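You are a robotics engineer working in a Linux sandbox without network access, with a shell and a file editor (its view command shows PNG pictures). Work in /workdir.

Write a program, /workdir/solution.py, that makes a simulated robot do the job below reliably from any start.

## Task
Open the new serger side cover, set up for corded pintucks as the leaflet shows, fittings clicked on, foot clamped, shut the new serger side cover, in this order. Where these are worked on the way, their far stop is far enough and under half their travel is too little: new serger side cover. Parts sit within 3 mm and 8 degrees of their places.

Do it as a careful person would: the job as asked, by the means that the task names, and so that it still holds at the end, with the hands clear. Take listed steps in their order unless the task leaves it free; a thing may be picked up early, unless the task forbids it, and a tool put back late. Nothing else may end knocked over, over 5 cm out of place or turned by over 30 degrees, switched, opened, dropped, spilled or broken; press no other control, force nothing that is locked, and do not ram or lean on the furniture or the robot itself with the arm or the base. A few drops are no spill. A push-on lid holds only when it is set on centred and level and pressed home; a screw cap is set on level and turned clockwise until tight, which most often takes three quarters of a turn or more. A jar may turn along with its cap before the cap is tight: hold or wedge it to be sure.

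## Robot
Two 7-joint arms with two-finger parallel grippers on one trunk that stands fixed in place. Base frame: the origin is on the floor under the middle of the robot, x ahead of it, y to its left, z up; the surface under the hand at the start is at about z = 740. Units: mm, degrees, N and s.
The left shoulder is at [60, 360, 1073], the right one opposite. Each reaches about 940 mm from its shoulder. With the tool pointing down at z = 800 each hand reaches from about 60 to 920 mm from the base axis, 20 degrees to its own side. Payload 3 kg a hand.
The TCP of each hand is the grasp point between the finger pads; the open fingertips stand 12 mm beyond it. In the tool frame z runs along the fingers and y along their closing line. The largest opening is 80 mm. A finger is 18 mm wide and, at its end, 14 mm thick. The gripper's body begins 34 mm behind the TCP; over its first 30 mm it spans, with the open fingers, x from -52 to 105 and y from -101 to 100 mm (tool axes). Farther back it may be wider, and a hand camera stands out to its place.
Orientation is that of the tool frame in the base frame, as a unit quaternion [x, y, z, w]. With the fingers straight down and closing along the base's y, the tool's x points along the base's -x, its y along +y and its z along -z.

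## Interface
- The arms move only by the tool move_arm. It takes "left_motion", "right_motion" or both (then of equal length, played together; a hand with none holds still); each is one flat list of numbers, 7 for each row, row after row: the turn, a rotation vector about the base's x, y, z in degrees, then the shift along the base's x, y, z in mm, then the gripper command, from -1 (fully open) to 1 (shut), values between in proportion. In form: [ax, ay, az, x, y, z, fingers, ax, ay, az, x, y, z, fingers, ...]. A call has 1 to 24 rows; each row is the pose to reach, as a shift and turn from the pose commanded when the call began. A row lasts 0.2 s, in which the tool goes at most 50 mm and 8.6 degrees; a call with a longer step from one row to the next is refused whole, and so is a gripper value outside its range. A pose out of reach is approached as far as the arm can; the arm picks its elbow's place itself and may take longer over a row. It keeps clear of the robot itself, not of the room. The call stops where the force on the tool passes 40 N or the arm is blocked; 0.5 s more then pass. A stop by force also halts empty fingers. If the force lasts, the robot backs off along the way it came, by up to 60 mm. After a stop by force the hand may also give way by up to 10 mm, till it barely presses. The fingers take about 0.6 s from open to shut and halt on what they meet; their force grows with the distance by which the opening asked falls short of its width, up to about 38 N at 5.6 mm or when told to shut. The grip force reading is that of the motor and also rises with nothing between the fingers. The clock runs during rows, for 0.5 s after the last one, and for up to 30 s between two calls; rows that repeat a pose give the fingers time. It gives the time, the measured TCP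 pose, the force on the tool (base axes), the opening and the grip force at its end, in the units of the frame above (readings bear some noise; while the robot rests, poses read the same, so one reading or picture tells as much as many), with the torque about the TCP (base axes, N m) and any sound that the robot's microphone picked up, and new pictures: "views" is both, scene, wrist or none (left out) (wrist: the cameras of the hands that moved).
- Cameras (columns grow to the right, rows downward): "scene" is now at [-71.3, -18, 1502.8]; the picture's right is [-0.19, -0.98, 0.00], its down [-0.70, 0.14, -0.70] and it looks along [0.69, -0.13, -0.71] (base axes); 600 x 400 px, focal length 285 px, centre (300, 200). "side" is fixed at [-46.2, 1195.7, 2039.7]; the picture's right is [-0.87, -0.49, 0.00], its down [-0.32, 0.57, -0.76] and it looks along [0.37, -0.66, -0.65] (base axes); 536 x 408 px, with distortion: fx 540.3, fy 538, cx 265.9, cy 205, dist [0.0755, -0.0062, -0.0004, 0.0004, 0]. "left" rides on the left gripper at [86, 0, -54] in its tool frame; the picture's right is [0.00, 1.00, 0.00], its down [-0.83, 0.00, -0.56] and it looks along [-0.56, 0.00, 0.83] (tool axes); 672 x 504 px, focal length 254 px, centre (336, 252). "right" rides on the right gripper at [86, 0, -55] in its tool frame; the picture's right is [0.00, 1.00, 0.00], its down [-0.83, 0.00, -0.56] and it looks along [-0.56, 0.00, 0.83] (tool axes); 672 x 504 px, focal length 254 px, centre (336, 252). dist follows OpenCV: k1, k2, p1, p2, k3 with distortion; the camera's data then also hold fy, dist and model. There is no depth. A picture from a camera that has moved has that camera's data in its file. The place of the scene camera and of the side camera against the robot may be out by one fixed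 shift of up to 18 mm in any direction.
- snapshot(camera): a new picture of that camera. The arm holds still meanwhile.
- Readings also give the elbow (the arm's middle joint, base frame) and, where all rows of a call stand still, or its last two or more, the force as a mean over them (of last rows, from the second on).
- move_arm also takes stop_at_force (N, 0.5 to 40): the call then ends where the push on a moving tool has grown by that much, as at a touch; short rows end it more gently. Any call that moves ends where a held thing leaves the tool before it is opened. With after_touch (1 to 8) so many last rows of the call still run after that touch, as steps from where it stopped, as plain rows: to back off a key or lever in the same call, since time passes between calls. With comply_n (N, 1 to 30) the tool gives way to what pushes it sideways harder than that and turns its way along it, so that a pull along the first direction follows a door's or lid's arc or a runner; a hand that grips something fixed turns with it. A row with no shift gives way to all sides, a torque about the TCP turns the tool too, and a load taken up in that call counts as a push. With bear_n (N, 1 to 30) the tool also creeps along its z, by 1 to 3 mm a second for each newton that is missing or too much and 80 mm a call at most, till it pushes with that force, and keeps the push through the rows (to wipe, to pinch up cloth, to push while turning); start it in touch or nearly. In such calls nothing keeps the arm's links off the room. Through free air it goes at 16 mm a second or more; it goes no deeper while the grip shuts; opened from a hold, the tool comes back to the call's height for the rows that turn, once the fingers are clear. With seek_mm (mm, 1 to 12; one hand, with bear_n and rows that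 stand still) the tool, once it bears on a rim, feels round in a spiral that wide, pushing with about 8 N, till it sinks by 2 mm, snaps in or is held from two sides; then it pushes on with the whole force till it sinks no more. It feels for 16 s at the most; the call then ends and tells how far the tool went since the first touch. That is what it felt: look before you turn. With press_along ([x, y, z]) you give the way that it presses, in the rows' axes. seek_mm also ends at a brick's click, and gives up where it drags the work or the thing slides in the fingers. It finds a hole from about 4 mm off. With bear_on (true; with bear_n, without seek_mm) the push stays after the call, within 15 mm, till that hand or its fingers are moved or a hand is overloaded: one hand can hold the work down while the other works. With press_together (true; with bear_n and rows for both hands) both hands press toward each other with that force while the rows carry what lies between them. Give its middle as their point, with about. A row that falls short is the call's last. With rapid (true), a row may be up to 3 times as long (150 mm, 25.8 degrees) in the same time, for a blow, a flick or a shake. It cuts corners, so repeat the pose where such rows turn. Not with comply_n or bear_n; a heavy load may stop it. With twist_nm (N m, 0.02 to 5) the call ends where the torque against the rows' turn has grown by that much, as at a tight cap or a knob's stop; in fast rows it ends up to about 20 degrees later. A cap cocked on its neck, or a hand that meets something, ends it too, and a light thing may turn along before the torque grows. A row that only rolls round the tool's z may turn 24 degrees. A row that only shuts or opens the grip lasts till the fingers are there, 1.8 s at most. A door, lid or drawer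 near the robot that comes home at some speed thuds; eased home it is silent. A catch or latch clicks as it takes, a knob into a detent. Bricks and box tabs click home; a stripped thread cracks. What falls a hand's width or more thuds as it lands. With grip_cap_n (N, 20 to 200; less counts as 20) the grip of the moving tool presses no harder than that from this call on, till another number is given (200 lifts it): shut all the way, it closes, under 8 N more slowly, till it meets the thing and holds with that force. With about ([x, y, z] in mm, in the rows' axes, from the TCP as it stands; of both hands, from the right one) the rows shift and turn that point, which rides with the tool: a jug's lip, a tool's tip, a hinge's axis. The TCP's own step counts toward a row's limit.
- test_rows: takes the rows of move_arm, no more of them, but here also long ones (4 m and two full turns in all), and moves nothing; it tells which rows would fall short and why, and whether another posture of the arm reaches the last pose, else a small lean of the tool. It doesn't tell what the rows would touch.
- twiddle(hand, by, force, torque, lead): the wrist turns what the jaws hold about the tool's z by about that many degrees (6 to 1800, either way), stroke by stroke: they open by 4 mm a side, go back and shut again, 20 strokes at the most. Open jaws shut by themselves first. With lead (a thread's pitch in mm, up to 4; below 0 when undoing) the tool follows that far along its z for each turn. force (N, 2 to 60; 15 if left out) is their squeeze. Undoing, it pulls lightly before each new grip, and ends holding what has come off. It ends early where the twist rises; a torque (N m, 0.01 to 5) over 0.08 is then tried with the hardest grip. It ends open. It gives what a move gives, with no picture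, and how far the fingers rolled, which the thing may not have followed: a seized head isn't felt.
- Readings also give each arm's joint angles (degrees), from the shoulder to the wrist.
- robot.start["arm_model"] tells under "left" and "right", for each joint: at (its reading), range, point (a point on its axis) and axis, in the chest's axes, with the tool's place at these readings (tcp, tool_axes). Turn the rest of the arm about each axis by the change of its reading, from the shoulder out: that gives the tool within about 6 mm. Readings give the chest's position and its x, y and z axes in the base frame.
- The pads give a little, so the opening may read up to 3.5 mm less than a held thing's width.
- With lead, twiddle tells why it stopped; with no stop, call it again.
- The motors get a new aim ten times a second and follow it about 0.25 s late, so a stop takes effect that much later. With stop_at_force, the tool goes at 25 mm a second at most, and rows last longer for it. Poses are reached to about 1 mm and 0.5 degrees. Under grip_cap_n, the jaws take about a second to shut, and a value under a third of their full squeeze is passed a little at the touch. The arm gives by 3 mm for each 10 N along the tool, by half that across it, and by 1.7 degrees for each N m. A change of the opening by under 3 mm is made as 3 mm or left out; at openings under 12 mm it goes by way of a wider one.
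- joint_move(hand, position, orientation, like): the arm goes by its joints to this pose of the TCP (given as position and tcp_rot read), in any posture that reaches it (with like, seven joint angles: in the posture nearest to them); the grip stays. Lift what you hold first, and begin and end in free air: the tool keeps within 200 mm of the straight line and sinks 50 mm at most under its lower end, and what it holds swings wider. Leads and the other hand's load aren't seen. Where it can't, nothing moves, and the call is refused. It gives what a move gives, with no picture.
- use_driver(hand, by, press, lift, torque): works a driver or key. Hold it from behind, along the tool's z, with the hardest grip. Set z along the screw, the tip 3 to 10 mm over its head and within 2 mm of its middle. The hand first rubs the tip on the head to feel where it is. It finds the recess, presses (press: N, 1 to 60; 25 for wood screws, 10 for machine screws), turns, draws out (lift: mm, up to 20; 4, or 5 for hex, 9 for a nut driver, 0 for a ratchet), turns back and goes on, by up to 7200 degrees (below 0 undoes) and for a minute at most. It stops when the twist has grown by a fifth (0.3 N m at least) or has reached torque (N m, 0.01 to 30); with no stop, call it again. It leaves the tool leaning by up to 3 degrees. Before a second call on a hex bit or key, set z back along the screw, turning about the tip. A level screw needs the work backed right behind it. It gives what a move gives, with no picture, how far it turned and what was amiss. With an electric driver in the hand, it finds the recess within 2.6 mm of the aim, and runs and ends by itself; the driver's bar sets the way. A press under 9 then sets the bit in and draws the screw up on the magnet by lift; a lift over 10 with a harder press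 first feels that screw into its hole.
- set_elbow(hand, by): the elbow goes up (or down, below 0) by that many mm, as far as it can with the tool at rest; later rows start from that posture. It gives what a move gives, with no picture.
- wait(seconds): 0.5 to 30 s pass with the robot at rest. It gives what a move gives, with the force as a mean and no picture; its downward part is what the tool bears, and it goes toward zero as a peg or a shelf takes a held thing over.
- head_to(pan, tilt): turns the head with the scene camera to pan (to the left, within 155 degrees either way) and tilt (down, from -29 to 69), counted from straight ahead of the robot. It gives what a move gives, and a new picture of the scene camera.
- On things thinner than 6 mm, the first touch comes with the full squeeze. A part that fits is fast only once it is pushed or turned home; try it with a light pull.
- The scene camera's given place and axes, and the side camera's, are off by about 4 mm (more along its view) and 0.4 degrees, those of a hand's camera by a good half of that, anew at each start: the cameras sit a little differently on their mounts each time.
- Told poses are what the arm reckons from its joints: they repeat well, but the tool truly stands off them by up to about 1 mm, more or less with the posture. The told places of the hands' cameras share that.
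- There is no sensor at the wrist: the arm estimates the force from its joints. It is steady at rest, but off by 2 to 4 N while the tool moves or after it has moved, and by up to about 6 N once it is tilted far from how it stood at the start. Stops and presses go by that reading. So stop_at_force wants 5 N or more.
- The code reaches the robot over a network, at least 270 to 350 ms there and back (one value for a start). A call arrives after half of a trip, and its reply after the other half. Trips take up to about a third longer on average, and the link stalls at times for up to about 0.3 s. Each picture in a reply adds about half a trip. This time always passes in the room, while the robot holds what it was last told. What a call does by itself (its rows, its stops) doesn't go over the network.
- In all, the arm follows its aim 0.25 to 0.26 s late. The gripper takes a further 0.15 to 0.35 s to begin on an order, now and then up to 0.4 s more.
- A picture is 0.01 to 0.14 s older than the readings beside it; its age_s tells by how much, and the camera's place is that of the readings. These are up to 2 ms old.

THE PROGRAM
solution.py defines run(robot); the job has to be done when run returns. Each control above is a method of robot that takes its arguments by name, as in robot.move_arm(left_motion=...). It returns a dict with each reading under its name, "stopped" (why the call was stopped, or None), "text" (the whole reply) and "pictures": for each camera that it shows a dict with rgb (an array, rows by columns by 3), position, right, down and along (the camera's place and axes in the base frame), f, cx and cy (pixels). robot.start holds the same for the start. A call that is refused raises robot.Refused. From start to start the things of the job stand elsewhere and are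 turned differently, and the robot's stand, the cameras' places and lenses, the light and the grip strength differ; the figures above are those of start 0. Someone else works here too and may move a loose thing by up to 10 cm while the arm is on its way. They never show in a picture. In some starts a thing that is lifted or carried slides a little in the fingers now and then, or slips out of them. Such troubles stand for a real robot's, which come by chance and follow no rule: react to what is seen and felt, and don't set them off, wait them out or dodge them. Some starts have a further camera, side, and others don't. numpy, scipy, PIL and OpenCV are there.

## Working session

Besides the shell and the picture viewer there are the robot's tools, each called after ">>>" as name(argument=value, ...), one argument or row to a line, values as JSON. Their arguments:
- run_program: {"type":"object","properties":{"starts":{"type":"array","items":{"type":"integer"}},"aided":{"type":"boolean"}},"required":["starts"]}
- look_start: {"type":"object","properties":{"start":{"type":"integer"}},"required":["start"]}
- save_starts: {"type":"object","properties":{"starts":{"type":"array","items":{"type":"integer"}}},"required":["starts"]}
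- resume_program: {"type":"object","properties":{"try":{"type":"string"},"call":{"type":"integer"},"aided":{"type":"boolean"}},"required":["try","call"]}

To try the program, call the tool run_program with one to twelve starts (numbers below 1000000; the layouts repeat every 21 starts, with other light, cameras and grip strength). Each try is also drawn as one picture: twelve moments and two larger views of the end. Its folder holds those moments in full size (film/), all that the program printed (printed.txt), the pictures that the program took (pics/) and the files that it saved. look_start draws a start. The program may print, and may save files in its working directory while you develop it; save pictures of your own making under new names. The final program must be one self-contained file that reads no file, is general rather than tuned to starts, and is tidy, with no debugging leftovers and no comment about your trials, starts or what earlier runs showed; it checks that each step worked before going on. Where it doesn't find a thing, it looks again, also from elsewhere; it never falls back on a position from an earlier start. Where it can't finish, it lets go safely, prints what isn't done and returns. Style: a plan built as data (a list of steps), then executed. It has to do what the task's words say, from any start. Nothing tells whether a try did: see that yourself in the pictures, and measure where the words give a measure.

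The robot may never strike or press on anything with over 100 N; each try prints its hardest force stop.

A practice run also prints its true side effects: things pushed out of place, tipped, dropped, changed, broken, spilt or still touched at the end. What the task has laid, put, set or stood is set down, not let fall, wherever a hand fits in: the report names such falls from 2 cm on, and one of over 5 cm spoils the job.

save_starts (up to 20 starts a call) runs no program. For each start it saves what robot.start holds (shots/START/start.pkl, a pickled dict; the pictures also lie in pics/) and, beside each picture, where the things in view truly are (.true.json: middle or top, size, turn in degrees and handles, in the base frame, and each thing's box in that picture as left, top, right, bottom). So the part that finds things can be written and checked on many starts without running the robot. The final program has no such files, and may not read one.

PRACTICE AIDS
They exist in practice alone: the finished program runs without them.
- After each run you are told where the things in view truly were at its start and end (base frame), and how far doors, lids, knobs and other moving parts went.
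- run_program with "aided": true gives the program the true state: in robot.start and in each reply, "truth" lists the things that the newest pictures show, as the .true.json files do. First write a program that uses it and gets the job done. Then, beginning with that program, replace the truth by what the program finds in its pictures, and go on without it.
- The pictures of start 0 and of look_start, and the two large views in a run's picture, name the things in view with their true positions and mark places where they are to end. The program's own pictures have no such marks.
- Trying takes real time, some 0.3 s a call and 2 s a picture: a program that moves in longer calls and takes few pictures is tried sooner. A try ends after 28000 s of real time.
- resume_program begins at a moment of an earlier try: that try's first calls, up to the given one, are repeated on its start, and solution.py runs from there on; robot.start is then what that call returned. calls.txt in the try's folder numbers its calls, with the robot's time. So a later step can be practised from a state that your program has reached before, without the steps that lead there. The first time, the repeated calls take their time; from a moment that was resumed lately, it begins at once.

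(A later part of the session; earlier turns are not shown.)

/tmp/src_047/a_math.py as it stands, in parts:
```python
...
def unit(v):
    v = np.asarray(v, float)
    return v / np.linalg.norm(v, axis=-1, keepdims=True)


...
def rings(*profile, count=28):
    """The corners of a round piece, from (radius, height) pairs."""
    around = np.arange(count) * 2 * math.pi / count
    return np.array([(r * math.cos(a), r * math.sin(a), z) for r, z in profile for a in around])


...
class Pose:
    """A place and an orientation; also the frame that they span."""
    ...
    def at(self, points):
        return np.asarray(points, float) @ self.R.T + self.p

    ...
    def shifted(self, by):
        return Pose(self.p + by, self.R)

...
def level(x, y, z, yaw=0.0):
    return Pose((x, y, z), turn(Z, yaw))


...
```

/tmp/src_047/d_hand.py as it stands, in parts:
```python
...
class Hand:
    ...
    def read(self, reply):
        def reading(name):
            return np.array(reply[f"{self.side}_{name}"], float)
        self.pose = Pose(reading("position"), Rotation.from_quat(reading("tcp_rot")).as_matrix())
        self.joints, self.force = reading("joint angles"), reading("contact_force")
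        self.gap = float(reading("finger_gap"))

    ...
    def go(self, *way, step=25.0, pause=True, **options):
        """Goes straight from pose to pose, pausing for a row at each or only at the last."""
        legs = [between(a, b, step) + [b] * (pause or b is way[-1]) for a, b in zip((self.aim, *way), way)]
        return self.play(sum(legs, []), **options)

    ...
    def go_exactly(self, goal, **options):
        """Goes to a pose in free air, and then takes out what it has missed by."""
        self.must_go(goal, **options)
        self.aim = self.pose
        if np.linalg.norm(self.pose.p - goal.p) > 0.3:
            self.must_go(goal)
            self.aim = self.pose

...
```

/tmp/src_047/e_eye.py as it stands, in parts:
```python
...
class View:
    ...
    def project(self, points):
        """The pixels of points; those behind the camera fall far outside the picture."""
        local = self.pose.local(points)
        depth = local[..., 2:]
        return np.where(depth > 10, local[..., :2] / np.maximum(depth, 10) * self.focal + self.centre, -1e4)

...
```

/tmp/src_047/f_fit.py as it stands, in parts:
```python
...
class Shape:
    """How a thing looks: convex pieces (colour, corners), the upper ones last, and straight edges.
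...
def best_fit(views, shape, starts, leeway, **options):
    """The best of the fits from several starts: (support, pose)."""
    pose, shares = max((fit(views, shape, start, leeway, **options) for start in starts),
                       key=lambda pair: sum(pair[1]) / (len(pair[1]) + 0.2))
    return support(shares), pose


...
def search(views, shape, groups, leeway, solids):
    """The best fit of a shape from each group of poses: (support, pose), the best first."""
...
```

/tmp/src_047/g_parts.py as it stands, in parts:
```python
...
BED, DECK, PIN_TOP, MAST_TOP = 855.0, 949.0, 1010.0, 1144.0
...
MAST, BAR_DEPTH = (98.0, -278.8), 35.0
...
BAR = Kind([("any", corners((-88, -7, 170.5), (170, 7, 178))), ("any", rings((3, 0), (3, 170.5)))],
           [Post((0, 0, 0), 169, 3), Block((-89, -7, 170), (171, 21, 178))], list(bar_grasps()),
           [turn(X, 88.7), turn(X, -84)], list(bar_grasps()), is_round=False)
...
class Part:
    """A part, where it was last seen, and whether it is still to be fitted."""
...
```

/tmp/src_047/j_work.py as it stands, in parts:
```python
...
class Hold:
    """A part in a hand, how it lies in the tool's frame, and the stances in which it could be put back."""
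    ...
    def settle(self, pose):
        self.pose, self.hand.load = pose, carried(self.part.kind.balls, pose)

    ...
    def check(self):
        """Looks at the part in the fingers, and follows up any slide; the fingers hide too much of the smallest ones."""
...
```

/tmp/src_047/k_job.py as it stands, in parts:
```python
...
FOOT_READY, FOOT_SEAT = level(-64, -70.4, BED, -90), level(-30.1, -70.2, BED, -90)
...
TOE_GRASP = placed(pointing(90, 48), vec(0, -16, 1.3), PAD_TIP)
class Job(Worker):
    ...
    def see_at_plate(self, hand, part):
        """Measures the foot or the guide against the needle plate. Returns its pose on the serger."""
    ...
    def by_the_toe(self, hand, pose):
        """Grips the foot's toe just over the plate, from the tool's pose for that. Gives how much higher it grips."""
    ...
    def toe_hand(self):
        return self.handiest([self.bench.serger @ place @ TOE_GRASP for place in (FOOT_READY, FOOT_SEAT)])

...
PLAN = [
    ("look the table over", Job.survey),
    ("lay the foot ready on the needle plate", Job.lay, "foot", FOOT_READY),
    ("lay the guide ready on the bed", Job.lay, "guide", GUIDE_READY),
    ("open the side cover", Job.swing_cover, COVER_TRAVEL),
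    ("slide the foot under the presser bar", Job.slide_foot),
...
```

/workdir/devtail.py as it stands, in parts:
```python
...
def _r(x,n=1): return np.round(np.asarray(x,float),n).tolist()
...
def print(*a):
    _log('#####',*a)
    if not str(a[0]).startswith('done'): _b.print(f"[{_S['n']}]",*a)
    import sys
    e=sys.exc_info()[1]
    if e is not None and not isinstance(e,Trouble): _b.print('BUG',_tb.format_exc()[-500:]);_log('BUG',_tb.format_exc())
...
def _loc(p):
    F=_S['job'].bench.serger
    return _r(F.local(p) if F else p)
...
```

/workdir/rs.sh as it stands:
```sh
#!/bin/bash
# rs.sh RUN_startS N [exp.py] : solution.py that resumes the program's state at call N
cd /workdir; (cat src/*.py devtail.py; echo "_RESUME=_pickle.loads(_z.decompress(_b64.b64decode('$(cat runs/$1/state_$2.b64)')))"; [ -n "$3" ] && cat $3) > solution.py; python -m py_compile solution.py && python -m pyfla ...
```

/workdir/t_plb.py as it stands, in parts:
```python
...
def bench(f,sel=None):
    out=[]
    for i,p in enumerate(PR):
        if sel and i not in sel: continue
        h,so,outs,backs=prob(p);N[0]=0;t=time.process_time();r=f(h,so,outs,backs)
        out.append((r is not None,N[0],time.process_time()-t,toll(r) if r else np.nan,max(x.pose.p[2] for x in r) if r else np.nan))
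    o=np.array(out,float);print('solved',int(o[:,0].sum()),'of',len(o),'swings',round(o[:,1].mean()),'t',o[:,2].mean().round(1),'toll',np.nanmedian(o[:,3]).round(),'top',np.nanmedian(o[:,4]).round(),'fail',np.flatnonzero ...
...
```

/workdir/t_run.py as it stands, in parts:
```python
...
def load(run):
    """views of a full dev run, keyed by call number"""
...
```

```bash
cd /workdir && cat t_run.py t_state.py ed.py; sed -n 1,40p t_fit.py; grep -n "done: click the cap" runs/047_start44/log.txt; awk '/done: click the cap/{f=1} f' runs/047_start44/log.txt | grep -v "ROUTE\|grip (" | cut -c1-170 | head -70
```

```text
from t_fit import *
def load(run):
    """views of a full dev run, keyed by call number"""
    import re
    d=[x for x in glob.glob(f'/workdir/runs/{run}*') if os.path.isdir(x)][0]
    s=int(d.split('start')[1]);rig=Rig(Fake(s%21))
    P=pickle.load(open(d+'/views.pkl','rb'))
    for h in (rig.left,rig.right): h.correction=Pose(*P['corr'][h.side])
    fs=sorted(glob.glob(d+'/pics/*_left.png')+glob.glob(d+'/pics/*_right.png'))[2:]
    assert len(fs)==len(P['views']),(len(fs),len(P['views']))
    class L(dict):
        def __missing__(self,n):
            k=[i for i,v in enumerate(P['views']) if v['n']==n][0];v=P['views'][k]
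            self[n]=load_view(rig,fs[k],v['gap'],Pose(*v['tool']));self[n].truth=v.get('truth');self[n].name=str(n);return self[n]
    V=L();V.ns=[v['n'] for v in P['views']]
    return rig,V,(Pose(*P['serger']) if P['serger'] else None),s
"""job=state('041_start12',30): offline job from a saved state"""
import sys,os,glob
sys.path.insert(0,'/workdir');os.chdir('/workdir')
from t_run import *
import built,pickle,zlib,base64
def state(run,n):
    s=int(run.split('start')[1]);st=pickle.loads(zlib.decompress(base64.b64decode(open(f'runs/{run}/state_{n}.b64').read())))
    j=Job(Fake(s%21))
    def un(x):
        if type(x) is tuple and x and type(x[0]) is str and x[0] in('POSE','PART','HAND'): return Pose(*x[1:]) if x[0]=='POSE' else j.parts[x[1]] if x[0]=='PART' else getattr(j,x[1])
        if isinstance(x,dict): return {k:un(v) for k,v in x.items()}
        if type(x) in (list,tuple): return type(x)(un(v) for v in x)
        return x
    vars(j.bench).update(un(st['bench']));j.bench.bare=None if st['bare'] is None else st['bare']*1.0
    if len(st['heights']): j.bench.clutter=[Relief(grid(*REACH,10),st['heights']*1.0)];j.bench.clutter[0].heights=st['heights']
    for k,v in st['parts'].items(): vars(j.parts[k]).update(un(v))
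    for h in (j.left,j.right):
        h.correction=un(st['hands'][h.side]['correction']);h.pose=h.aim=h.home;h.joints=h.rest
    return j
def worst(b,balls,*without):
    return sorted((round(float(clearance(v,balls,60.)),1),k) for k,v in b.things().items() if k not in without and v)[:3]
def sub(f,a,b):
    f='/workdir/'+(f if f.endswith('.py') else [x for x in __import__('glob').glob('/workdir/src/'+f+'*')][0][9:])
    s=open(f).read();assert s.count(a)==1,(f,s.count(a),a);open(f,'w').write(s.replace(a,b))
def between(f,a,b,new):
    """replace from the start of a up to (not including) b"""
    f='/workdir/'+(f if f.endswith('.py') else [x for x in __import__('glob').glob('/workdir/src/'+f+'*')][0][9:])
    s=open(f).read();assert s.count(a)==1,(f,s.count(a),a);i=s.index(a);j=s.index(b,i+1) if b else len(s);open(f,'w').write(s[:i]+new+s[j:])
from t_cache import *
SHAPES={'holder':HOLDER.shape,'reel':REEL.shape,'cap':CAP.shape,'foot':FOOT.shape,'guide':GUIDE.shape,'stand':STAND.shape,**{c:cone_kind(c).shape for c in ('orange','yellow','blue')}}
def overlay(v,shape,pose,half=40,s=4,gain=1.0,found=True):
    c=v.project(pose.at(np.vstack([p for _,p in shape.pieces] or [shape.edges.reshape(-1,3)]))).mean(0).round().astype(int)
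    M=np.array([[s,0,-(c[0]-half)*s],[0,s,-(c[1]-half)*s]],float)
    im=cv2.warpAffine(np.uint8(np.clip(v.raw/v.white*220*gain,0,255)),M,(2*half*s,2*half*s),flags=cv2.INTER_CUBIC)
    for col,spots,n in shape.outline(v,pose):
        px=v.project(pose.at(spots))
        if not len(px): continue
        off,clear=edges_near(v,col,px,n,2)
        for p,o,k in zip(px,off,clear):
            q=M@np.r_[p,1];cv2.circle(im,tuple(int(round(x)) for x in q),1 if s>3 else 0,(0,255,0) if k and abs(o)<1.2 else (255,0,255),-1)
    cv2.putText(im,getattr(v,'name',''),(2,10),0,0.35,(255,255,0))
    return im
KIND={'cone holder':'holder','cord reel':'reel','reel cap':'cap','corded tuck foot':'foot','pintuck guide':'guide'}
def truth(s,vs=None):
    out=[]
    for t in things(s):
        if t['name'] in KIND: out.append((KIND[t['name']],level(*t['centre'][:2],t['foot_top_z'][0],t['yaw'])))
        if t['name']=='thread bar':
            B=level(*t['centre'][:2],740,t['yaw']+180);out.append(('stand',Pose(B.at((-40,-6.5,0)),B.R)))
        if t['name']=='serger cone':
            p=level(*t['centre'][:2],740)
            k=max(('orange','yellow','blue'),key=lambda c:sum(v.tinted(c,p.at((0,0,50))) for v in vs)) if vs else 'cone'
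            out.append((k,p))
    return out
if __name__=='__main__':
    import time
    for run in RUNS:
        rig,vs,s=cached(run);line=[]
        for k,p in sorted(truth(s,vs),key=lambda t:t[0]):
            o=k in('foot','guide','stand')
            q,sh=fit(vs,SHAPES[k],p.shifted(vec(3,-3,0)),(10,10,0,0,0,10*o))
            d=q.p-p.p;line.append(f"{k[:3]}({d[0]:.1f},{d[1]:.1f}{f',{wrapped(q.yaw-p.yaw):.0f}' if o else ''}){support(sh)*100:.0f}")
        print(s,' '.join(line))
356:[526 t1167] ##### done: click the cap on over the reel
[526 t1167] ##### done: click the cap on over the reel
[526 t1167]   move bar right tilt -90 -90 az 119 -101 room 11 11 [0.0, 0.0, 75.0] mast [98.0, -278.8, 1109.0] yaw 90.0 lean 0 offset 0.0 [0.0, 0.0, 0.0] 0s
[531 t1178]   look right [9.4, -495.3, 964.9] az 110 tilt -54 gap 26.1
[533 t1181]   look right [42.3, -539.7, 924.8] az 110 tilt -54 gap 26.1
[533 t1181]   measure approach bar True [136.8, -580.1, 749.8] yaw 6.7 lean 0 by [0.2, 0.2, -0.1] [0.72]
[533 t1181]   measure approach bar True [136.7, -580.0, 749.7] yaw 6.9 lean 0 by [-0.1, 0.1, -0.1] [0.78, 0.69]
[536 t1187]   touch short 0.3 [74.4, -584.9, 924.5]
[537 t1189]   HOLD bar 7.8
[538 t1191]   plan right [95.4, -342.3, 1338.3] az -101 tilt -118 (110, np.int64(110)) 12.8s [9.0, 35.0, -7.0, 99.0, -132.0, 52.0, 61.0]
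[546 t1222]   carried 110 top 1374
[547 t1223]   look right [95.1, -342.3, 1338.5] az -20 tilt 160 gap 8.2
[547 t1223]   SLID in hand [-3.2, 0.0, 2.1] [0.0, 0.0, 0.0]
[550 t1228]   call move_arm right [94.6, -347.0, 1315.4] F [-0.3, 0.5, 0.7] gap 8.2 [] stopped in row 6 (right hand): the force 
[551 t1230]   call move_arm right [94.4, -346.9, 1315.6] F [0.2, -1.6, 2.0] gap 8.2 [] stopped in row 3 (right hand): the force 
[551 t1230]   touch short 39.3 [94.4, -346.9, 1315.6]
[551 t1230]   set_down height 32.3
[553 t1233]   look right [95.1, -345.4, 1337.4] az 115 tilt 25 gap 8.2
[553 t1233]   SLID in hand [0.3, 0.0, -0.2] [0.0, 0.0, 0.0]
[556 t1238]   call move_arm right [94.6, -342.8, 1313.8] F [-0.8, -1.3, 1.3] gap 8.2 [] stopped in row 6 (right hand): the force 
[557 t1240]   call move_arm right [94.2, -343.6, 1313.4] F [-1.3, -2.4, 2.1] gap 8.2 [] stopped in row 3 (right hand): the force 
[557 t1240]   touch short 37.1 [94.2, -343.6, 1313.4]
[557 t1240]   set_down height 30.1
[559 t1242]   look right [95.6, -341.4, 1337.9] az 88 tilt 52 gap 8.2
[559 t1242]   SLID in hand [-0.0, -0.0, 0.2] [0.0, 0.0, 0.0]
[562 t1248]   call move_arm right [94.2, -350.1, 1315.8] F [-1.1, -0.8, 1.5] gap 8.2 [] stopped in row 6 (right hand): the force 
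[563 t1249]   call move_arm right [94.1, -350.2, 1315.8] F [-1.9, -0.5, 2.1] gap 8.2 [] stopped in row 3 (right hand): the force 
[563 t1249]   touch short 39.5 [94.1, -350.2, 1315.8]
[563 t1249]   set_down height 32.5
[565 t1252]   look right [95.3, -348.3, 1337.9] az 115 tilt 25 gap 8.2
[565 t1252]   SLID in hand [0.4, -0.0, -0.0] [0.0, 0.0, 0.0]
[568 t1257]   call move_arm right [94.3, -339.2, 1315.5] F [-1.6, 0.3, 1.8] gap 8.2 [] stopped in row 6 (right hand): the force 
[569 t1259]   call move_arm right [94.4, -339.7, 1315.3] F [-1.4, -0.8, 1.6] gap 8.2 [] stopped in row 3 (right hand): the force 
[569 t1259]   touch short 39.0 [94.4, -339.7, 1315.3]
[569 t1259]   set_down height 32.0
[571 t1262]   look right [95.1, -337.9, 1338.3] az 142 tilt -2 gap 8.2
[571 t1262]   SLID in hand [-0.2, 0.0, -0.2] [0.0, 0.0, 0.0]
[574 t1267]   call move_arm right [94.3, -352.8, 1315.3] F [-1.6, -0.9, 1.7] gap 8.2 [] stopped in row 6 (right hand): the force 
[575 t1268]   call move_arm right [93.6, -353.7, 1315.0] F [-1.0, -1.2, 2.8] gap 8.2 [] stopped in row 3 (right hand): the force 
[575 t1268]   touch short 38.7 [93.6, -353.7, 1315.0]
[575 t1268]   set_down height 31.7
[577 t1271]   look right [95.1, -351.0, 1337.5] az 96 tilt 43 gap 8.2
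[577 t1271]   SLID in hand [-0.4, 0.0, 0.4] [0.0, 0.0, 0.0]
[580 t1276]   call move_arm right [97.8, -346.5, 1315.7] F [-1.0, -1.2, 2.3] gap 8.2 [] stopped in row 6 (right hand): the force 
[581 t1278]   call move_arm right [98.2, -348.0, 1315.2] F [-1.2, -2.2, 2.4] gap 8.2 [] stopped in row 3 (right hand): the force 
[581 t1278]   touch short 38.9 [98.2, -348.0, 1315.2]
[581 t1278]   set_down height 31.9
[583 t1281]   look right [98.4, -345.4, 1338.0] az 123 tilt 17 gap 8.2
[583 t1281]   SLID in hand [0.3, 0.0, -0.1] [0.0, 0.0, 0.0]
[586 t1286]   call move_arm right [91.0, -346.7, 1315.6] F [-1.2, -0.5, 1.0] gap 8.2 [] stopped in row 6 (right hand): the force 
[587 t1287]   call move_arm right [91.1, -346.7, 1315.5] F [-1.0, -1.3, 2.3] gap 8.2 [] stopped in row 3 (right hand): the force 
[587 t1287]   touch short 39.2 [91.1, -346.7, 1315.5]
[587 t1287]   set_down height 32.2
[589 t1290]   look right [91.0, -345.1, 1337.5] az -54 tilt -166 gap 8.2
[589 t1290]   SLID in hand [-0.6, -0.0, -0.0] [0.0, 0.0, 0.0]
[589 t1290] ##### trouble: stand the thread bar in the mast: the thread bar doesn't go into the mast
[592 t1298]   carried 79 top 1338
[593 t1299]   carried 2 top 780
[594 t1300]   look right [-48.7, -595.1, 780.3] az 60 tilt 30 gap 8.2
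[597 t1306]   call move_arm right [-49.0, -594.5, 755.3] F [0.2, 0.1, 1.5] gap 8.2 [] stopped in row 10 (right hand): the forc 
[597 t1306]   touch short 4.4 [-49.0, -594.5, 755.3]
[597 t1306]   set_down height 0.4
[600 t1311]   look right [-49.1, -595.1, 809.8] az 60 tilt 30 gap 26.1
[600 t1311]   measure follow_up bar True [-107.4, -414.8, 743.0] yaw 39.7 lean 90 by [-0.1, 3.3, -0.1] [0.82]
[600 t1311]   move bar right tilt 20 -90 az 60 -107 room 12 12 [0.0, 0.0, 45.0] mast [98.0, -278.8, 1109.0] yaw 90.0 lean 0 offset 0.0 [0.0, 0.0, 0.0] 0s
[602 t1314]   look right [-44.0, -589.2, 903.9] az 60 tilt 20 gap 26.1
[604 t1317]   look right [-44.5, -589.0, 808.9] az 60 tilt 20 gap 26.1
[604 t1317]   measure approach bar True [-105.9, -414.2, 741.0] yaw 39.7 lean 89 by [1.2, 1.2, -1.9] [0.86]
[604 t1317]   measure approach bar True [-105.6, -413.7, 740.7] yaw 39.7 lean 89 by [0.1, 0.5, -0.3] [0.67, 0.85]
[607 t1323]   call move_arm right [-43.1, -588.5, 755.2] F [0.0, -1.4, 0.6] gap 26.1 [] stopped in row 11 (right hand): the forc 
[607 t1323]   touch short 4.4 [-43.1, -588.5, 755.2]
```

```bash
cd /workdir && export OMP_NUM_THREADS=1 && cat dev.py | head -30; cat > t_mouth.py <<'EOF'
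from t_run import *
import re,sys
MOUTH = Shape([("any", rings((6.5, MAST_TOP - 30), (6.5, MAST_TOP))), ("any", rings((6.5, MAST_TOP))), ("black", rings((3.5, MAST_TOP - 2)))])
tiles=[]
for d in sorted(glob.glob('runs/04[0157]_start*')):
    if not os.path.exists(d+'/log.txt'): continue
    L=open(d+'/log.txt').read().splitlines()
    k=[i for i,l in enumerate(L) if 'move bar' in l and ' mast ' in l]
    if not k: continue
    h=[i for i in range(k[0],len(L)) if 'HOLD bar' in L[i]]
    if not h: continue
    lk=[i for i in range(h[0],len(L)) if 'look' in L[i]]
    if not lk: continue
    n=int(L[lk[0]].split()[0][1:])
    hs=[re.search(r'height (\S+)',l).group(1) for l in L[lk[0]:lk[0]+60] if 'set_down' in l]
    try: rig,V,F,s=load(d[5:]+'')
    except Exception as e: print(d,'load',e);continue
    v=V[n]
    M=F@level(*MAST,0)
    tiles.append((d[5:],v,M,hs))
import pickle
ims=[]
for name,v,M,hs in tiles:
    c=v.project(M.at((0,0,MAST_TOP)))
    s=5;half=26
    A=np.array([[s,0,-(c[0]-half)*s],[0,s,-(c[1]-half)*s]],float)
    im=cv2.warpAffine(np.uint8(np.clip(v.raw/v.white*220,0,255)),A,(2*half*s,2*half*s),flags=cv2.INTER_CUBIC)
    for p in v.project(M.at(rings((6.5,MAST_TOP)))):
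        q=A@np.r_[p,1];cv2.circle(im,tuple(int(round(x)) for x in q),1,(0,255,0),-1)
    e=unit(v.pose.p-M.at((0,0,MAST_TOP)))
    cv2.putText(im,f"{name} {hs[:3]}",(2,10),0,0.35,(255,255,0));cv2.putText(im,f"el {math.degrees(math.asin(e[2])):.0f} d {np.linalg.norm(v.pose.p-M.at((0,0,MAST_TOP))):.0f}",(2,22),0,0.35,(255,255,0))
    ims.append(im)
print(len(ims))
while len(ims)%6: ims.append(ims[0]*0)
cv2.imwrite('v/a.png',np.vstack([np.hstack(ims[i:i+6]) for i in range(0,len(ims),6)])[...,::-1])
EOF
python t_mouth.py
```

```text
import sys,glob,pickle,json
sys.path.insert(0,'/workdir')
def source(): return ''.join(open(f).read() for f in sorted(glob.glob('/workdir/src/*.py')))
import os
if open('/workdir/built.py').read()!=source():
    open(f'/workdir/built.{os.getpid()}','w').write(source());os.replace(f'/workdir/built.{os.getpid()}','/workdir/built.py')
from built import *
class Fake:
    class Refused(Exception):pass
    def __init__(s,n): s.start=pickle.load(open(f'/workdir/shots/{n}/start.pkl','rb'))
def things(s):
    th={}
    for f in sorted(glob.glob(f'/workdir/shots/{s}/pics/*.true.json')):
        for t in json.load(open(f))['things']: th.setdefault((t['name'],tuple(t['centre'])),t)
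    return list(th.values())
def true_frame(s):
    p=[t for t in things(s) if 'side cover' in t['name']][0]['pivot'];return level(p[0],p[1],0,20)
import os
from PIL import Image
def picture(png):
    c=json.load(open(png[:-4]+'.json'));c['rgb']=np.array(Image.open(png).convert('RGB'));return c
def load_view(rig,png,gap=80,tool=None):
    h=rig.left if png.endswith('left.png') else rig.right
    c=picture(png);h.gap=gap
    cam=Pose(c['position'],Rotation.from_matrix(np.array([c[n] for n in ('right','down','along')]).T).as_matrix())
    h.pose=tool or cam@HAND_CAMERA.inverse()
    v=View(h,c);v.name=os.path.basename(png)[:-4];return v
def survey_views(run,n=12):
    s=int(run.split('start')[1]);rig=Rig(Fake(s%21))
    fs=sorted(glob.glob(f'/workdir/runs/{run}/pics/*_left.png')+glob.glob(f'/workdir/runs/{run}/pics/*_right.png'))[:n]
17
```

View /workdir/v/a.png

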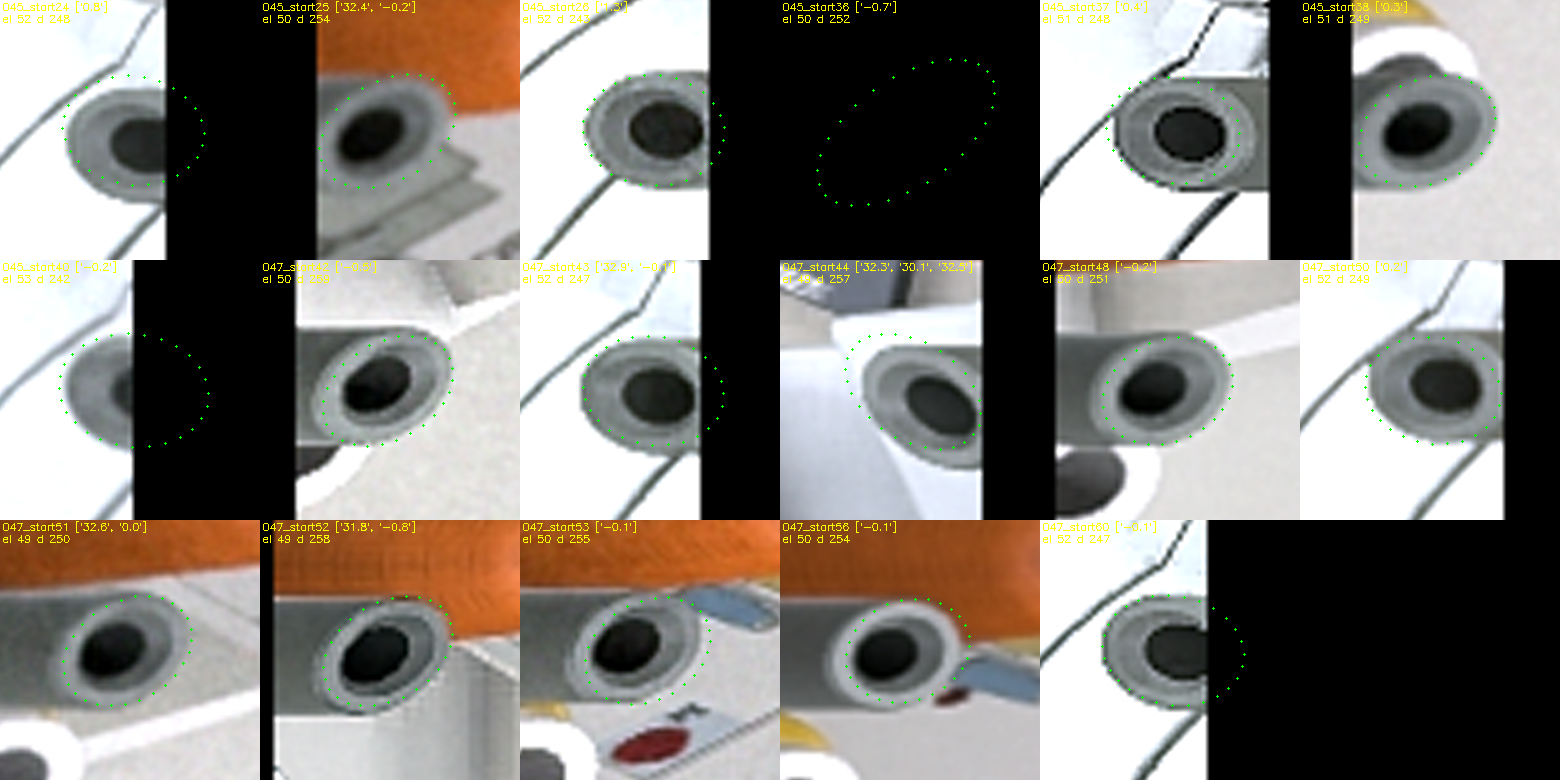

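```bash
cd /workdir && export OMP_NUM_THREADS=1 && cat > t_mouth.py <<'EOF'
from t_run import *
import re,sys,pickle
MOUTH = Shape([("any", rings((6.5, MAST_TOP))), ("black", rings((3.5, MAST_TOP - 2)))])
ims=[]
for d in sorted(glob.glob('runs/04[0157]_start*')):
    if not os.path.exists(d+'/log.txt'): continue
    L=open(d+'/log.txt').read().splitlines()
    k=[i for i,l in enumerate(L) if 'move bar' in l and ' mast ' in l]
    if not k: continue
    h=[i for i in range(k[0],len(L)) if 'HOLD bar' in L[i]]
    if not h: continue
    lk=[i for i in range(h[0],len(L)) if 'look' in L[i]]
    if not lk: continue
    n=int(L[lk[0]].split()[0][1:])
    hs=[re.search(r'height (\S+)',l).group(1) for l in L[lk[0]:lk[0]+60] if 'set_down' in l]
    rig,V,F,s=load(d[5:]+'')
    v=V[n];rec=[x for x in pickle.load(open(d+'/views.pkl','rb'))['views'] if x['n']==n][0]
    H=Hold.__new__(Hold);H.hand=v.hand;H.hand.pose=v.tool;H.part=Part('bar',BAR);H.gap=8;H.settle(Pose(*rec['hold'][1:]));H.hand.look=lambda v=v:v;H.hand.gap=8
    before=v.tool@H.pose;H.check();tip=v.tool@H.pose
    M=F@level(*MAST,0)
    sight=unit((M.p-v.pose.p)*(1,1,0));side=np.cross(sight,Z)
    sc,seen=best_fit([v],MOUTH,[M.shifted(by) for by in (0*Z,*rings((2.5,0),count=5))],(2,2,0,0,0,0),reaches=(3,2,1.5))
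    print(d[5:],hs[:3],'tip moved along/side %.1f %.1f'%((tip.p-before.p)@sight,(tip.p-before.p)@side),'z %.1f'%(tip.p[2]-MAST_TOP),'mouth %.2f along/side %.1f %.1f'%(sc,(seen.p-M.p)@sight,(seen.p-M.p)@side))
    c=v.project(tip.p)
    s=5;half=26
    A=np.array([[s,0,-(c[0]-half)*s],[0,s,-(c[1]-half)*s]],float)
    im=cv2.warpAffine(np.uint8(np.clip(v.raw/v.white*220,0,255)),A,(2*half*s,2*half*s),flags=cv2.INTER_CUBIC)
    for col,P in (((0,255,0),seen.at(rings((6.5,MAST_TOP)))),((255,0,0),tip.at(rings((3,0),count=14)))):
      for p in v.project(P):
        q=A@np.r_[p,1];cv2.circle(im,tuple(int(round(x)) for x in q),1,col,-1)
    cv2.putText(im,f"{d[5:]} {hs[:3]}",(2,10),0,0.35,(255,0,255))
    ims.append(im)
while len(ims)%6: ims.append(ims[0]*0)
cv2.imwrite('v/a.png',np.vstack([np.hstack(ims[i:i+6]) for i in range(0,len(ims),6)])[...,::-1])
EOF
python t_mouth.py
```

```text
045_start24 ['0.8'] tip moved along/side 4.7 -6.3 z 20.7 mouth 0.97 along/side 0.1 -1.9
045_start25 ['32.4', '-0.2'] tip moved along/side 1.4 0.4 z 20.6 mouth 0.76 along/side -0.3 0.3
045_start26 ['1.3'] tip moved along/side 13.8 9.1 z 20.8 mouth 0.89 along/side -0.0 -0.0
045_start36 ['-0.7'] tip moved along/side 1.1 -0.3 z 20.6 mouth 0.00 along/side 0.0 0.0
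045_start37 ['0.4'] tip moved along/side 1.7 -0.7 z 20.0 mouth 0.81 along/side -0.3 -0.4
045_start38 ['0.3'] tip moved along/side -0.0 1.2 z 20.0 mouth 0.89 along/side 0.2 -0.1
045_start40 ['-0.2'] tip moved along/side 2.1 0.7 z 20.1 mouth 0.50 along/side 0.9 1.7
047_start42 ['-0.5'] tip moved along/side 1.7 0.0 z 20.5 mouth 0.82 along/side -0.1 -0.7
047_start43 ['32.9', '-0.1'] tip moved along/side 0.6 -0.5 z 20.4 mouth 0.98 along/side 0.7 -0.7
047_start44 ['32.3', '30.1', '32.5'] tip moved along/side 3.8 -0.1 z 20.4 mouth 0.98 along/side -0.9 -1.7
047_start48 ['-0.2'] tip moved along/side 2.5 0.4 z 20.3 mouth 0.91 along/side -0.3 -0.2
047_start50 ['0.2'] tip moved along/side 3.1 -1.1 z 19.7 mouth 0.82 along/side -0.2 0.6
047_start51 ['32.6', '0.0'] tip moved along/side 3.4 0.7 z 19.5 mouth 0.88 along/side -0.4 0.0
047_start52 ['31.8', '-0.8'] tip moved along/side 4.7 -0.0 z 19.8 mouth 0.98 along/side -0.0 0.6
047_start53 ['-0.1'] tip moved along/side 1.0 0.2 z 19.3 mouth 1.00 along/side -1.1 -0.5
047_start56 ['-0.1'] tip moved along/side 1.9 0.1 z 20.0 mouth 0.93 along/side -1.0 0.5
047_start60 ['-0.1'] tip moved along/side 2.9 -0.1 z 19.5 mouth 0.97 along/side 0.5 -0.2
```

View /workdir/v/a.png

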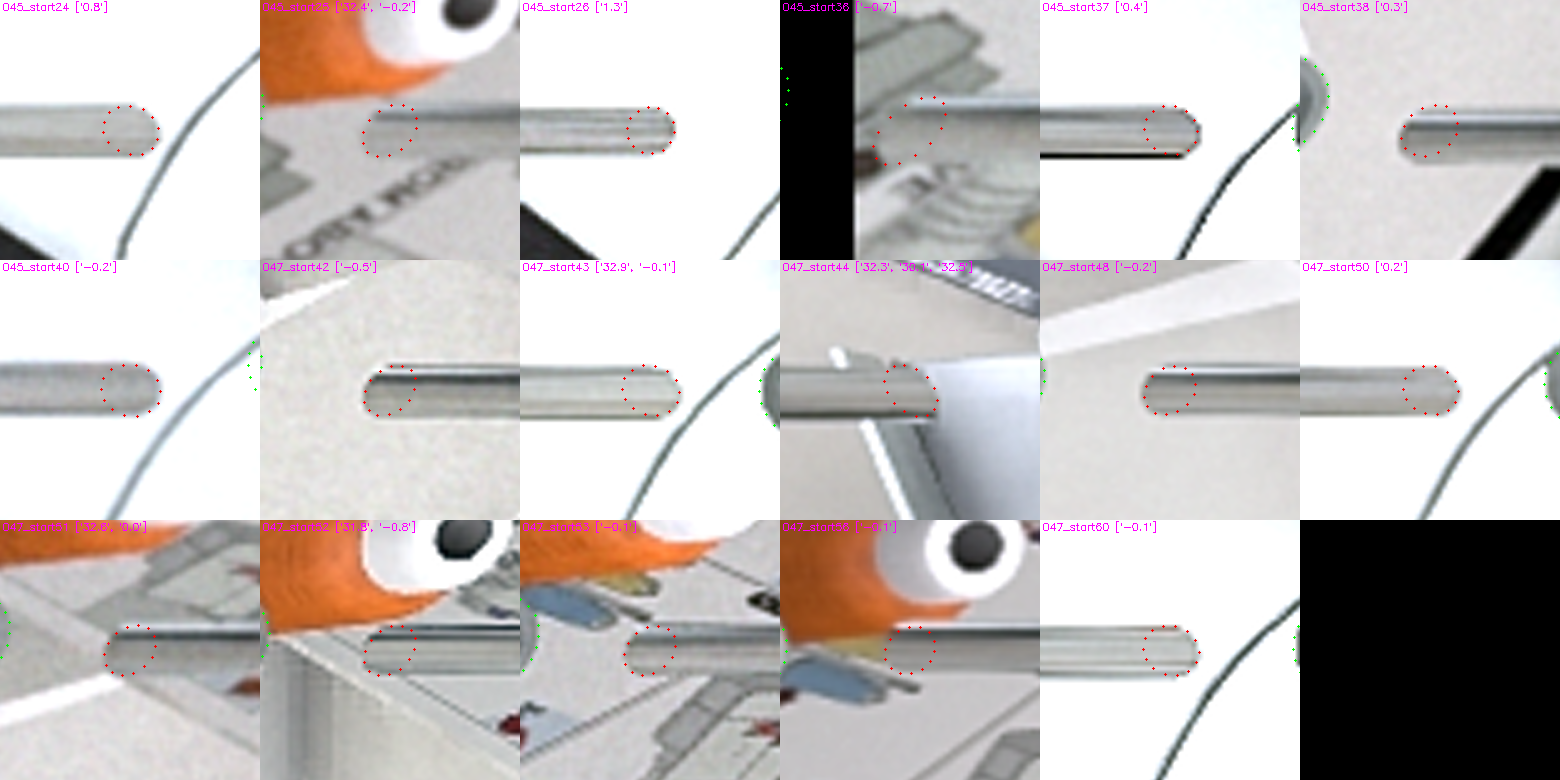

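```bash
cd /workdir && awk '/done: open the side/{f=1} f' runs/047_start54/log.txt | grep -v "ROUTE" | cut -c1-190 | head -24; echo; awk '/done: open the side/{f=1} f' runs/047_start53/log.txt | grep -v "ROUTE" | cut -c1-190 | head -14; echo; for r in runs/04[57]_start*; do awk '/done: open the side/{f=1} /done: slide the foot/{f=0} f' $r/log.txt | grep "touch short\|at plate\|grip (0" | awk '{printf "%s | ", substr($0, index($0,$3))}' | sed 's/touch short//g; s/at plate foot//g; s/grip (0,)/g/g' | cut -c1-200; echo " ${r#runs/}"; done
```

```text
[115 t261] ##### done: open the side cover
[121 t273]   look right [-115.1, -70.1, 924.9] az 20 tilt -0 gap 79.9
[121 t273]   plate [1.2, -0.7, -0.3] yaw -0.1 lean 0
[121 t273]   at plate foot [-64.4, -70.4, 855.3] -90.0
[122 t275]   grip (30,) 30.2
[130 t293]   call move_arm right [-82.3, -71.1, 869.8] F [-1.3, 0.3, -0.9] gap 30.2 [] stopped in row 9 (right hand): the force 
[130 t293]   touch short 2.8 [-82.3, -71.1, 869.8]
[133 t297]   grip (0,) 18.2
[136 t304]   call move_arm right [-54.1, -70.8, 869.9] F [-0.8, -1.1, -1.8] gap 18.2 [] stopped in row 12 (right hand): the forc 
[137 t306]   grip (30,) 30.2
[138 t308] ##### trouble: slide the foot under the presser bar: the right hand was stopped: stopped in row 12 (right hand): the force on the tool changed by as much as was asked; the command
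[139 t310]   grip (80.0,) 79.9
[145 t324]   look right [-115.3, -70.0, 925.0] az 20 tilt 0 gap 79.9
[145 t324]   plate [0.5, -0.4, -0.5] yaw 0.1 lean 0
[145 t324]   plan right [-29.3, -77.0, 936.0] az 10 tilt 0 None 0.0s [32.0, -7.0, 8.0, 151.0, 1.0, 36.0, 19.0]
[145 t324]   plan right [-35.1, -50.9, 936.0] az 55 tilt 0 None 0.0s [32.0, -7.0, 8.0, 151.0, 1.0, 36.0, 19.0]
[145 t324]   plan right [-57.7, -36.5, 936.0] az 100 tilt 0 None 0.0s [32.0, -7.0, 8.0, 151.0, 1.0, 36.0, 19.0]
[145 t324]   plan right [-43.7, -99.6, 936.0] az -35 tilt 0 None 0.0s [32.0, -7.0, 8.0, 151.0, 1.0, 36.0, 19.0]
[145 t324]   plan right [-69.8, -105.4, 936.0] az -80 tilt 0 None 0.0s [32.0, -7.0, 8.0, 151.0, 1.0, 36.0, 19.0]
[148 t328]   look right [-72.2, -69.4, 943.4] az 10 tilt 30 gap 79.9
[148 t328]   plan right [-70.8, -75.8, 943.1] az 55 tilt 30 None 0.0s [10.0, -7.0, 24.0, 153.0, -61.0, 11.0, 83.0]
[148 t328]   plan right [-65.2, -79.4, 943.1] az 100 tilt 30 None 0.0s [10.0, -7.0, 24.0, 153.0, -61.0, 11.0, 83.0]
[148 t328]   plan right [-68.7, -63.9, 943.1] az -35 tilt 30 None 0.0s [10.0, -7.0, 24.0, 153.0, -61.0, 11.0, 83.0]
[148 t328]   plan right [-62.3, -62.5, 943.1] az -80 tilt 30 None 0.0s [10.0, -7.0, 24.0, 153.0, -61.0, 11.0, 83.0]

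[109 t246] ##### done: open the side cover
[113 t255]   look right [-115.3, -69.7, 925.0] az 20 tilt 0 gap 80.0
[113 t255]   plate [-0.1, -0.6, -0.2] yaw -0.0 lean 0
[113 t255]   at plate foot [-64.1, -70.0, 855.2] -89.7
[114 t257]   grip (30,) 30.5
[121 t273]   call move_arm right [-83.1, -70.9, 870.0] F [-0.8, -0.1, 0.3] gap 30.5 [] stopped in row 8 (right hand): the force 
[121 t273]   touch short 3.0 [-83.1, -70.9, 870.0]
[124 t277]   grip (0,) 18.0
[129 t288]   grip (30,) 30.0
[131 t292]   grip (80.0,) 80.0
[136 t303]   look right [-115.2, -70.1, 925.2] az 20 tilt 0 gap 80.0
[136 t303]   plate [-0.6, -0.5, 0.7] yaw -0.1 lean 0
[136 t303]   at plate foot [-28.9, -70.6, 854.3] -89.9
[137 t305]   grip (30,) 30.2

 [-62.5, -68.9, 854.7] -90.6 |  3.3 [-82.5, -69.2, 870.3] | g 18.3 |  [-29.8, -70.5, 855.0] -90.3 | 
 045_start24
 [-64.4, -71.2, 855.1] -89.9 |  2.8 [-84.0, -71.3, 869.6] | g 18.2 |  [-30.2, -70.7, 854.9] -89.6 | 
 045_start25
 [-63.5, -69.7, 855.1] -90.3 |  2.3 [-81.8, -71.0, 869.3] | g 18.2 |  [-30.2, -70.9, 855.0] -89.7 | 
 045_start26
 [-64.7, -70.4, 855.0] -90.0 |  2.7 [-82.8, -70.3, 869.7] | g 18.2 |  [-29.4, -71.0, 855.0] -89.2 | 
 045_start34
 [-64.8, -69.6, 855.6] -89.0 |  3.1 [-83.3, -70.1, 870.1] | g 18.1 |  [-29.4, -70.4, 855.4] -88.2 | 
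 045_start36
 [-64.2, -70.5, 855.1] -89.9 |  2.8 [-82.7, -69.8, 869.7] | g 18.0 |  [-27.5, -70.2, 855.0] -90.1 |  2.8 [-48.3, -69.7, 869.7] | g 17.8 |  [-30.1, -70.7, 854.9] -93.6 | 
 045_start37
 [-64.3, -70.4, 855.2] -89.8 |  2.8 [-83.6, -70.3, 869.8] | g 18.0 |  [-29.2, -69.7, 855.2] -88.8 | 
 045_start38
 [-64.3, -69.4, 855.2] -90.7 |  2.8 [-82.8, -69.5, 869.8] | g 18.1 |  [-39.6, -70.0, 855.6] -88.6 |  3.0 [-57.5, -70.8, 870.0] | g 18.1 |  [-29.9, -70.1, 855.4] -88.3 | 
 045_start40
 [-63.5, -70.8, 854.7] -90.4 |  2.8 [-81.7, -69.8, 869.8] | g 17.9 |  [-29.5, -70.2, 854.9] -88.2 | 
 047_start42
 [-63.7, -70.7, 855.1] -90.4 |  2.7 [-82.3, -70.2, 869.7] | g 18.0 |  [-29.6, -70.8, 855.0] -90.0 | 
 047_start43
 [-65.0, -69.6, 855.6] -89.4 |  2.7 [-84.0, -71.2, 869.6] | g 18.3 |  [-29.3, -71.1, 855.2] -90.5 | 
 047_start44
 [-63.2, -70.4, 854.9] -89.8 |  2.8 [-81.2, -71.0, 869.8] | g 18.4 |  [-29.6, -70.4, 855.1] -87.8 | 
 047_start48
 047_start49
 [-62.8, -69.5, 854.6] -90.6 |  2.6 [-81.2, -69.3, 869.6] | g 18.3 |  [-29.1, -69.9, 854.8] -88.1 | 
 047_start50
 [-64.7, -70.3, 855.3] -88.5 |  2.9 [-83.4, -71.3, 869.9] | g 18.1 |  [-30.0, -70.5, 855.1] -88.4 | 
 047_start51
 [-64.3, -70.9, 855.5] -89.7 |  2.4 [-84.0, -71.9, 869.3] | g 18.4 |  [-29.0, -70.5, 855.1] -89.2 |  2.7 [-49.0, -70.6, 869.2] | g 18.4 |  [-30.1, -70.2, 855.3] -89.7 | 
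 047_start52
 [-64.1, -70.0, 855.2] -89.7 |  3.0 [-83.1, -70.9, 870.0] | g 18.0 |  [-28.9, -70.6, 854.3] -89.9 |  3.1 [-49.2, -71.3, 869.9] | g 18.0 |  [-30.3, -70.5, 854.8] -89.8 | 
 047_start53
 [-64.4, -70.4, 855.3] -90.0 |  2.8 [-82.3, -71.1, 869.8] | g 18.2 | 
 047_start54
 [-64.1, -68.9, 855.1] -90.5 |  2.9 [-82.2, -69.8, 869.9] | g 17.9 |  [-29.6, -70.7, 855.4] -90.0 | 
 047_start56
 [-64.1, -70.3, 855.5] -89.8 |  3.2 [-81.9, -70.4, 870.2] | g 18.2 |  [-29.4, -70.2, 855.3] -88.8 | 
 047_start60
```

```bash
cd /workdir && awk '/done: click the cap/{f=1} f' runs/047_start51/log.txt | grep -v "ROUTE\|grip (" | cut -c1-170 | sed -n 10,48p
```

```text
[411 t855]   look right [58.2, -329.1, 1338.1] az 82 tilt 62 gap 8.1
[411 t855]   SLID in hand [-3.0, -0.0, 1.7] [0.0, 0.0, 0.0]
[414 t860]   call move_arm right [55.6, -332.6, 1315.9] F [-0.6, 2.4, -1.7] gap 8.1 [] stopped in row 6 (right hand): the force 
[415 t861]   call move_arm right [55.6, -332.4, 1315.9] F [-1.0, 2.2, 1.2] gap 8.1 [] stopped in row 3 (right hand): the force 
[415 t861]   touch short 39.6 [55.6, -332.4, 1315.9]
[415 t861]   set_down height 32.6
[417 t864]   look right [55.5, -330.4, 1337.3] az -125 tilt -145 gap 8.1
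[417 t864]   SLID in hand [0.0, -0.0, 0.0] [0.0, 0.0, 0.0]
[420 t871]   call move_arm right [57.1, -328.9, 1283.2] F [-0.3, 2.6, 0.0] gap 8.1 [] stopped in row 15 (right hand): the forc 
[421 t872]   call move_arm right [57.8, -329.2, 1283.3] F [-0.8, 2.5, 1.1] gap 8.1 [] stopped in row 3 (right hand): the force 
[421 t872]   touch short 7.0 [57.8, -329.2, 1283.3]
[421 t872]   set_down height 0.0
[424 t877]   look right [58.2, -384.6, 1282.9] az 145 tilt 125 gap 25.9
[424 t877]   measure follow_up bar True [97.8, -278.5, 1108.6] yaw 50.1 lean 0 by [-0.3, 0.3, -0.4] [0.62]
[424 t877] ##### done: stand the thread bar in the mast
[424 t877]   move bar right tilt 90 -90 az -17 -107 room 12 12 [0.0, 0.0, 0.0] mast [98.0, -278.8, 1109.0] yaw 90.0 lean 0 offset 0.0 [0.0, 0.0, 0.0] 0s
[430 t889]   look right [-48.1, -288.2, 1323.1] az -45 tilt 135 gap 25.9
[433 t896]   look right [3.7, -306.4, 1283.2] az 0 tilt 90 gap 25.9
[433 t896]   measure approach bar True [97.5, -278.2, 1110.1] yaw 52.4 lean 0 by [-0.4, 0.1, 1.5] [0.78]
[433 t896]   measure approach bar True [97.3, -278.7, 1109.8] yaw 52.1 lean 1 by [-0.0, -0.5, -0.3] [0.79, 0.82]
[436 t902]   touch short 1.2 [53.3, -327.3, 1283.5]
[438 t907]   JOINTS right 12 [116.0, -44.0, -74.0, 120.0, -141.0, 56.0, 14.0] -> [128.0, -60.0, -88.0, 92.0, -144.0, -1.0, -6.0] model [129.0, -59.0, -88.0, 91.0, -151.0,
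[440 t910]   JOINTS right 7 [128.0, -60.0, -88.0, 92.0, -144.0, -1.0, -6.0] -> [119.0, -64.0, -80.0, 107.0, -145.0, 6.0, -8.0] model [119.0, -63.0, -80.0, 106.0, -148.0, 
[441 t912]   look right [42.2, -323.4, 1284.0] az -100 tilt -128 gap 25.9
[441 t912]   measure follow_up bar True [97.2, -278.8, 1109.2] yaw 86.4 lean 1 by [-0.0, -0.1, -0.6] [0.8]
[441 t912]   move bar right tilt -90 -90 az 177 -107 room 12 12 [0.0, 0.0, 0.0] mast [98.0, -278.8, 1109.0] yaw 90.0 lean 0 offset 0.0 [0.0, 0.0, 0.0] 0s
[443 t914]   look right [-14.9, -370.8, 1324.6] az 189 tilt -62 gap 25.9
[445 t917]   look right [38.5, -355.3, 1284.4] az 189 tilt -62 gap 25.9
[445 t917]   measure approach bar True [97.2, -278.8, 1109.1] yaw 82.3 lean 1 by [-0.0, -0.0, -0.1] [0.76]
[445 t917]   measure approach bar True [97.1, -278.8, 1109.1] yaw 83.7 lean 1 by [-0.0, 0.0, 0.0] [0.62, 0.77]
[448 t923]   touch short 0.6 [88.5, -338.3, 1284.1]
[453 t931]   look right [39.4, -353.8, 1284.2] az 160 tilt -33 gap 26.6
[453 t931]   measure follow_up bar True [97.3, -278.8, 1109.1] yaw 85.9 lean 1 by [0.1, -0.0, 0.0] [0.81]
[453 t931]   move bar right tilt -90 -90 az 181 -107 room 12 12 [0.0, 0.0, 0.0] mast [98.0, -278.8, 1109.0] yaw 90.0 lean 0 offset 0.0 [0.0, 0.0, 0.0] 0s
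[455 t934]   look right [-15.4, -369.3, 1325.2] az 194 tilt -68 gap 26.6
[457 t936]   look right [38.1, -354.3, 1284.3] az 194 tilt -68 gap 26.6
[457 t936]   measure approach bar True [97.0, -278.7, 1109.1] yaw 86.2 lean 1 by [-0.3, 0.0, 0.1] [0.82]
[457 t936]   measure approach bar True [96.9, -278.7, 1109.1] yaw 87.2 lean 1 by [-0.1, -0.0, -0.0] [0.65, 0.8]
[460 t942]   touch short 0.6 [92.3, -339.6, 1284.7]
```

```bash
cd /workdir && ls runs/047_start54/state_* | tr '\n' ' '; cat > exp/slide.py <<'EOF'

def _slide(self):
    hand, foot, serger = self.toe_hand(), self.parts["foot"], self.bench.serger
    self.see_at_plate(hand, foot)
    pose, goal = foot.pose @ TOE_GRASP, self.bench.plate @ FOOT_SEAT @ TOE_GRASP
    with self.by_the_toe(hand, pose) as lift:
        for dz in (0, -0.7, 0.7, -1.4):
            out=[]
            hand.go_exactly(goal.shifted(lift + dz*Z - 20 * serger.R[:, 0]), step=2)
            for back in (14,11,9,7,5,3,0):
                hand.go(goal.shifted(lift + dz*Z - back * serger.R[:, 0]), step=1.5)
                f=serger.R.T@hand.force
                out.append(f"{back}:u{_loc(hand.pose.p)[0]} z{_loc(hand.pose.p)[2]} Fu{f[0]:.1f} Fz{f[2]:.1f}")
                if abs(f[0])>12: break
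            _b.print(dz,' | '.join(out))
    foot.pose = serger @ FOOT_SEAT
    _b.print(_r(self.see_at_plate(hand, foot).p))
PLAN[:]=[("slide the foot under the presser bar", _slide)]
EOF
./rs.sh 047_start54 115 exp/slide.py; grep -n "^11[4-6]\b\|^ *11[4-6] " runs/047_start54/calls.txt | cut -c1-150
```

```text
runs/047_start54/state_0.b64 runs/047_start54/state_102.b64 runs/047_start54/state_115.b64 runs/047_start54/state_138.b64 runs/047_start54/state_155.b64 runs/047_start54/state_210.b64 runs/047_start54/state_219.b64 runs/047_start54/state_230.b64 runs/047_start54/state_241.b64 runs/047_start54/state_247.b64 runs/047_start54/state_30.b64 runs/047_start54/state_68.b64 141941 solution.py
114:114 258.5 s move_arm
115:115 260.6 s move_arm
116:116 263.0 s joint_move
```

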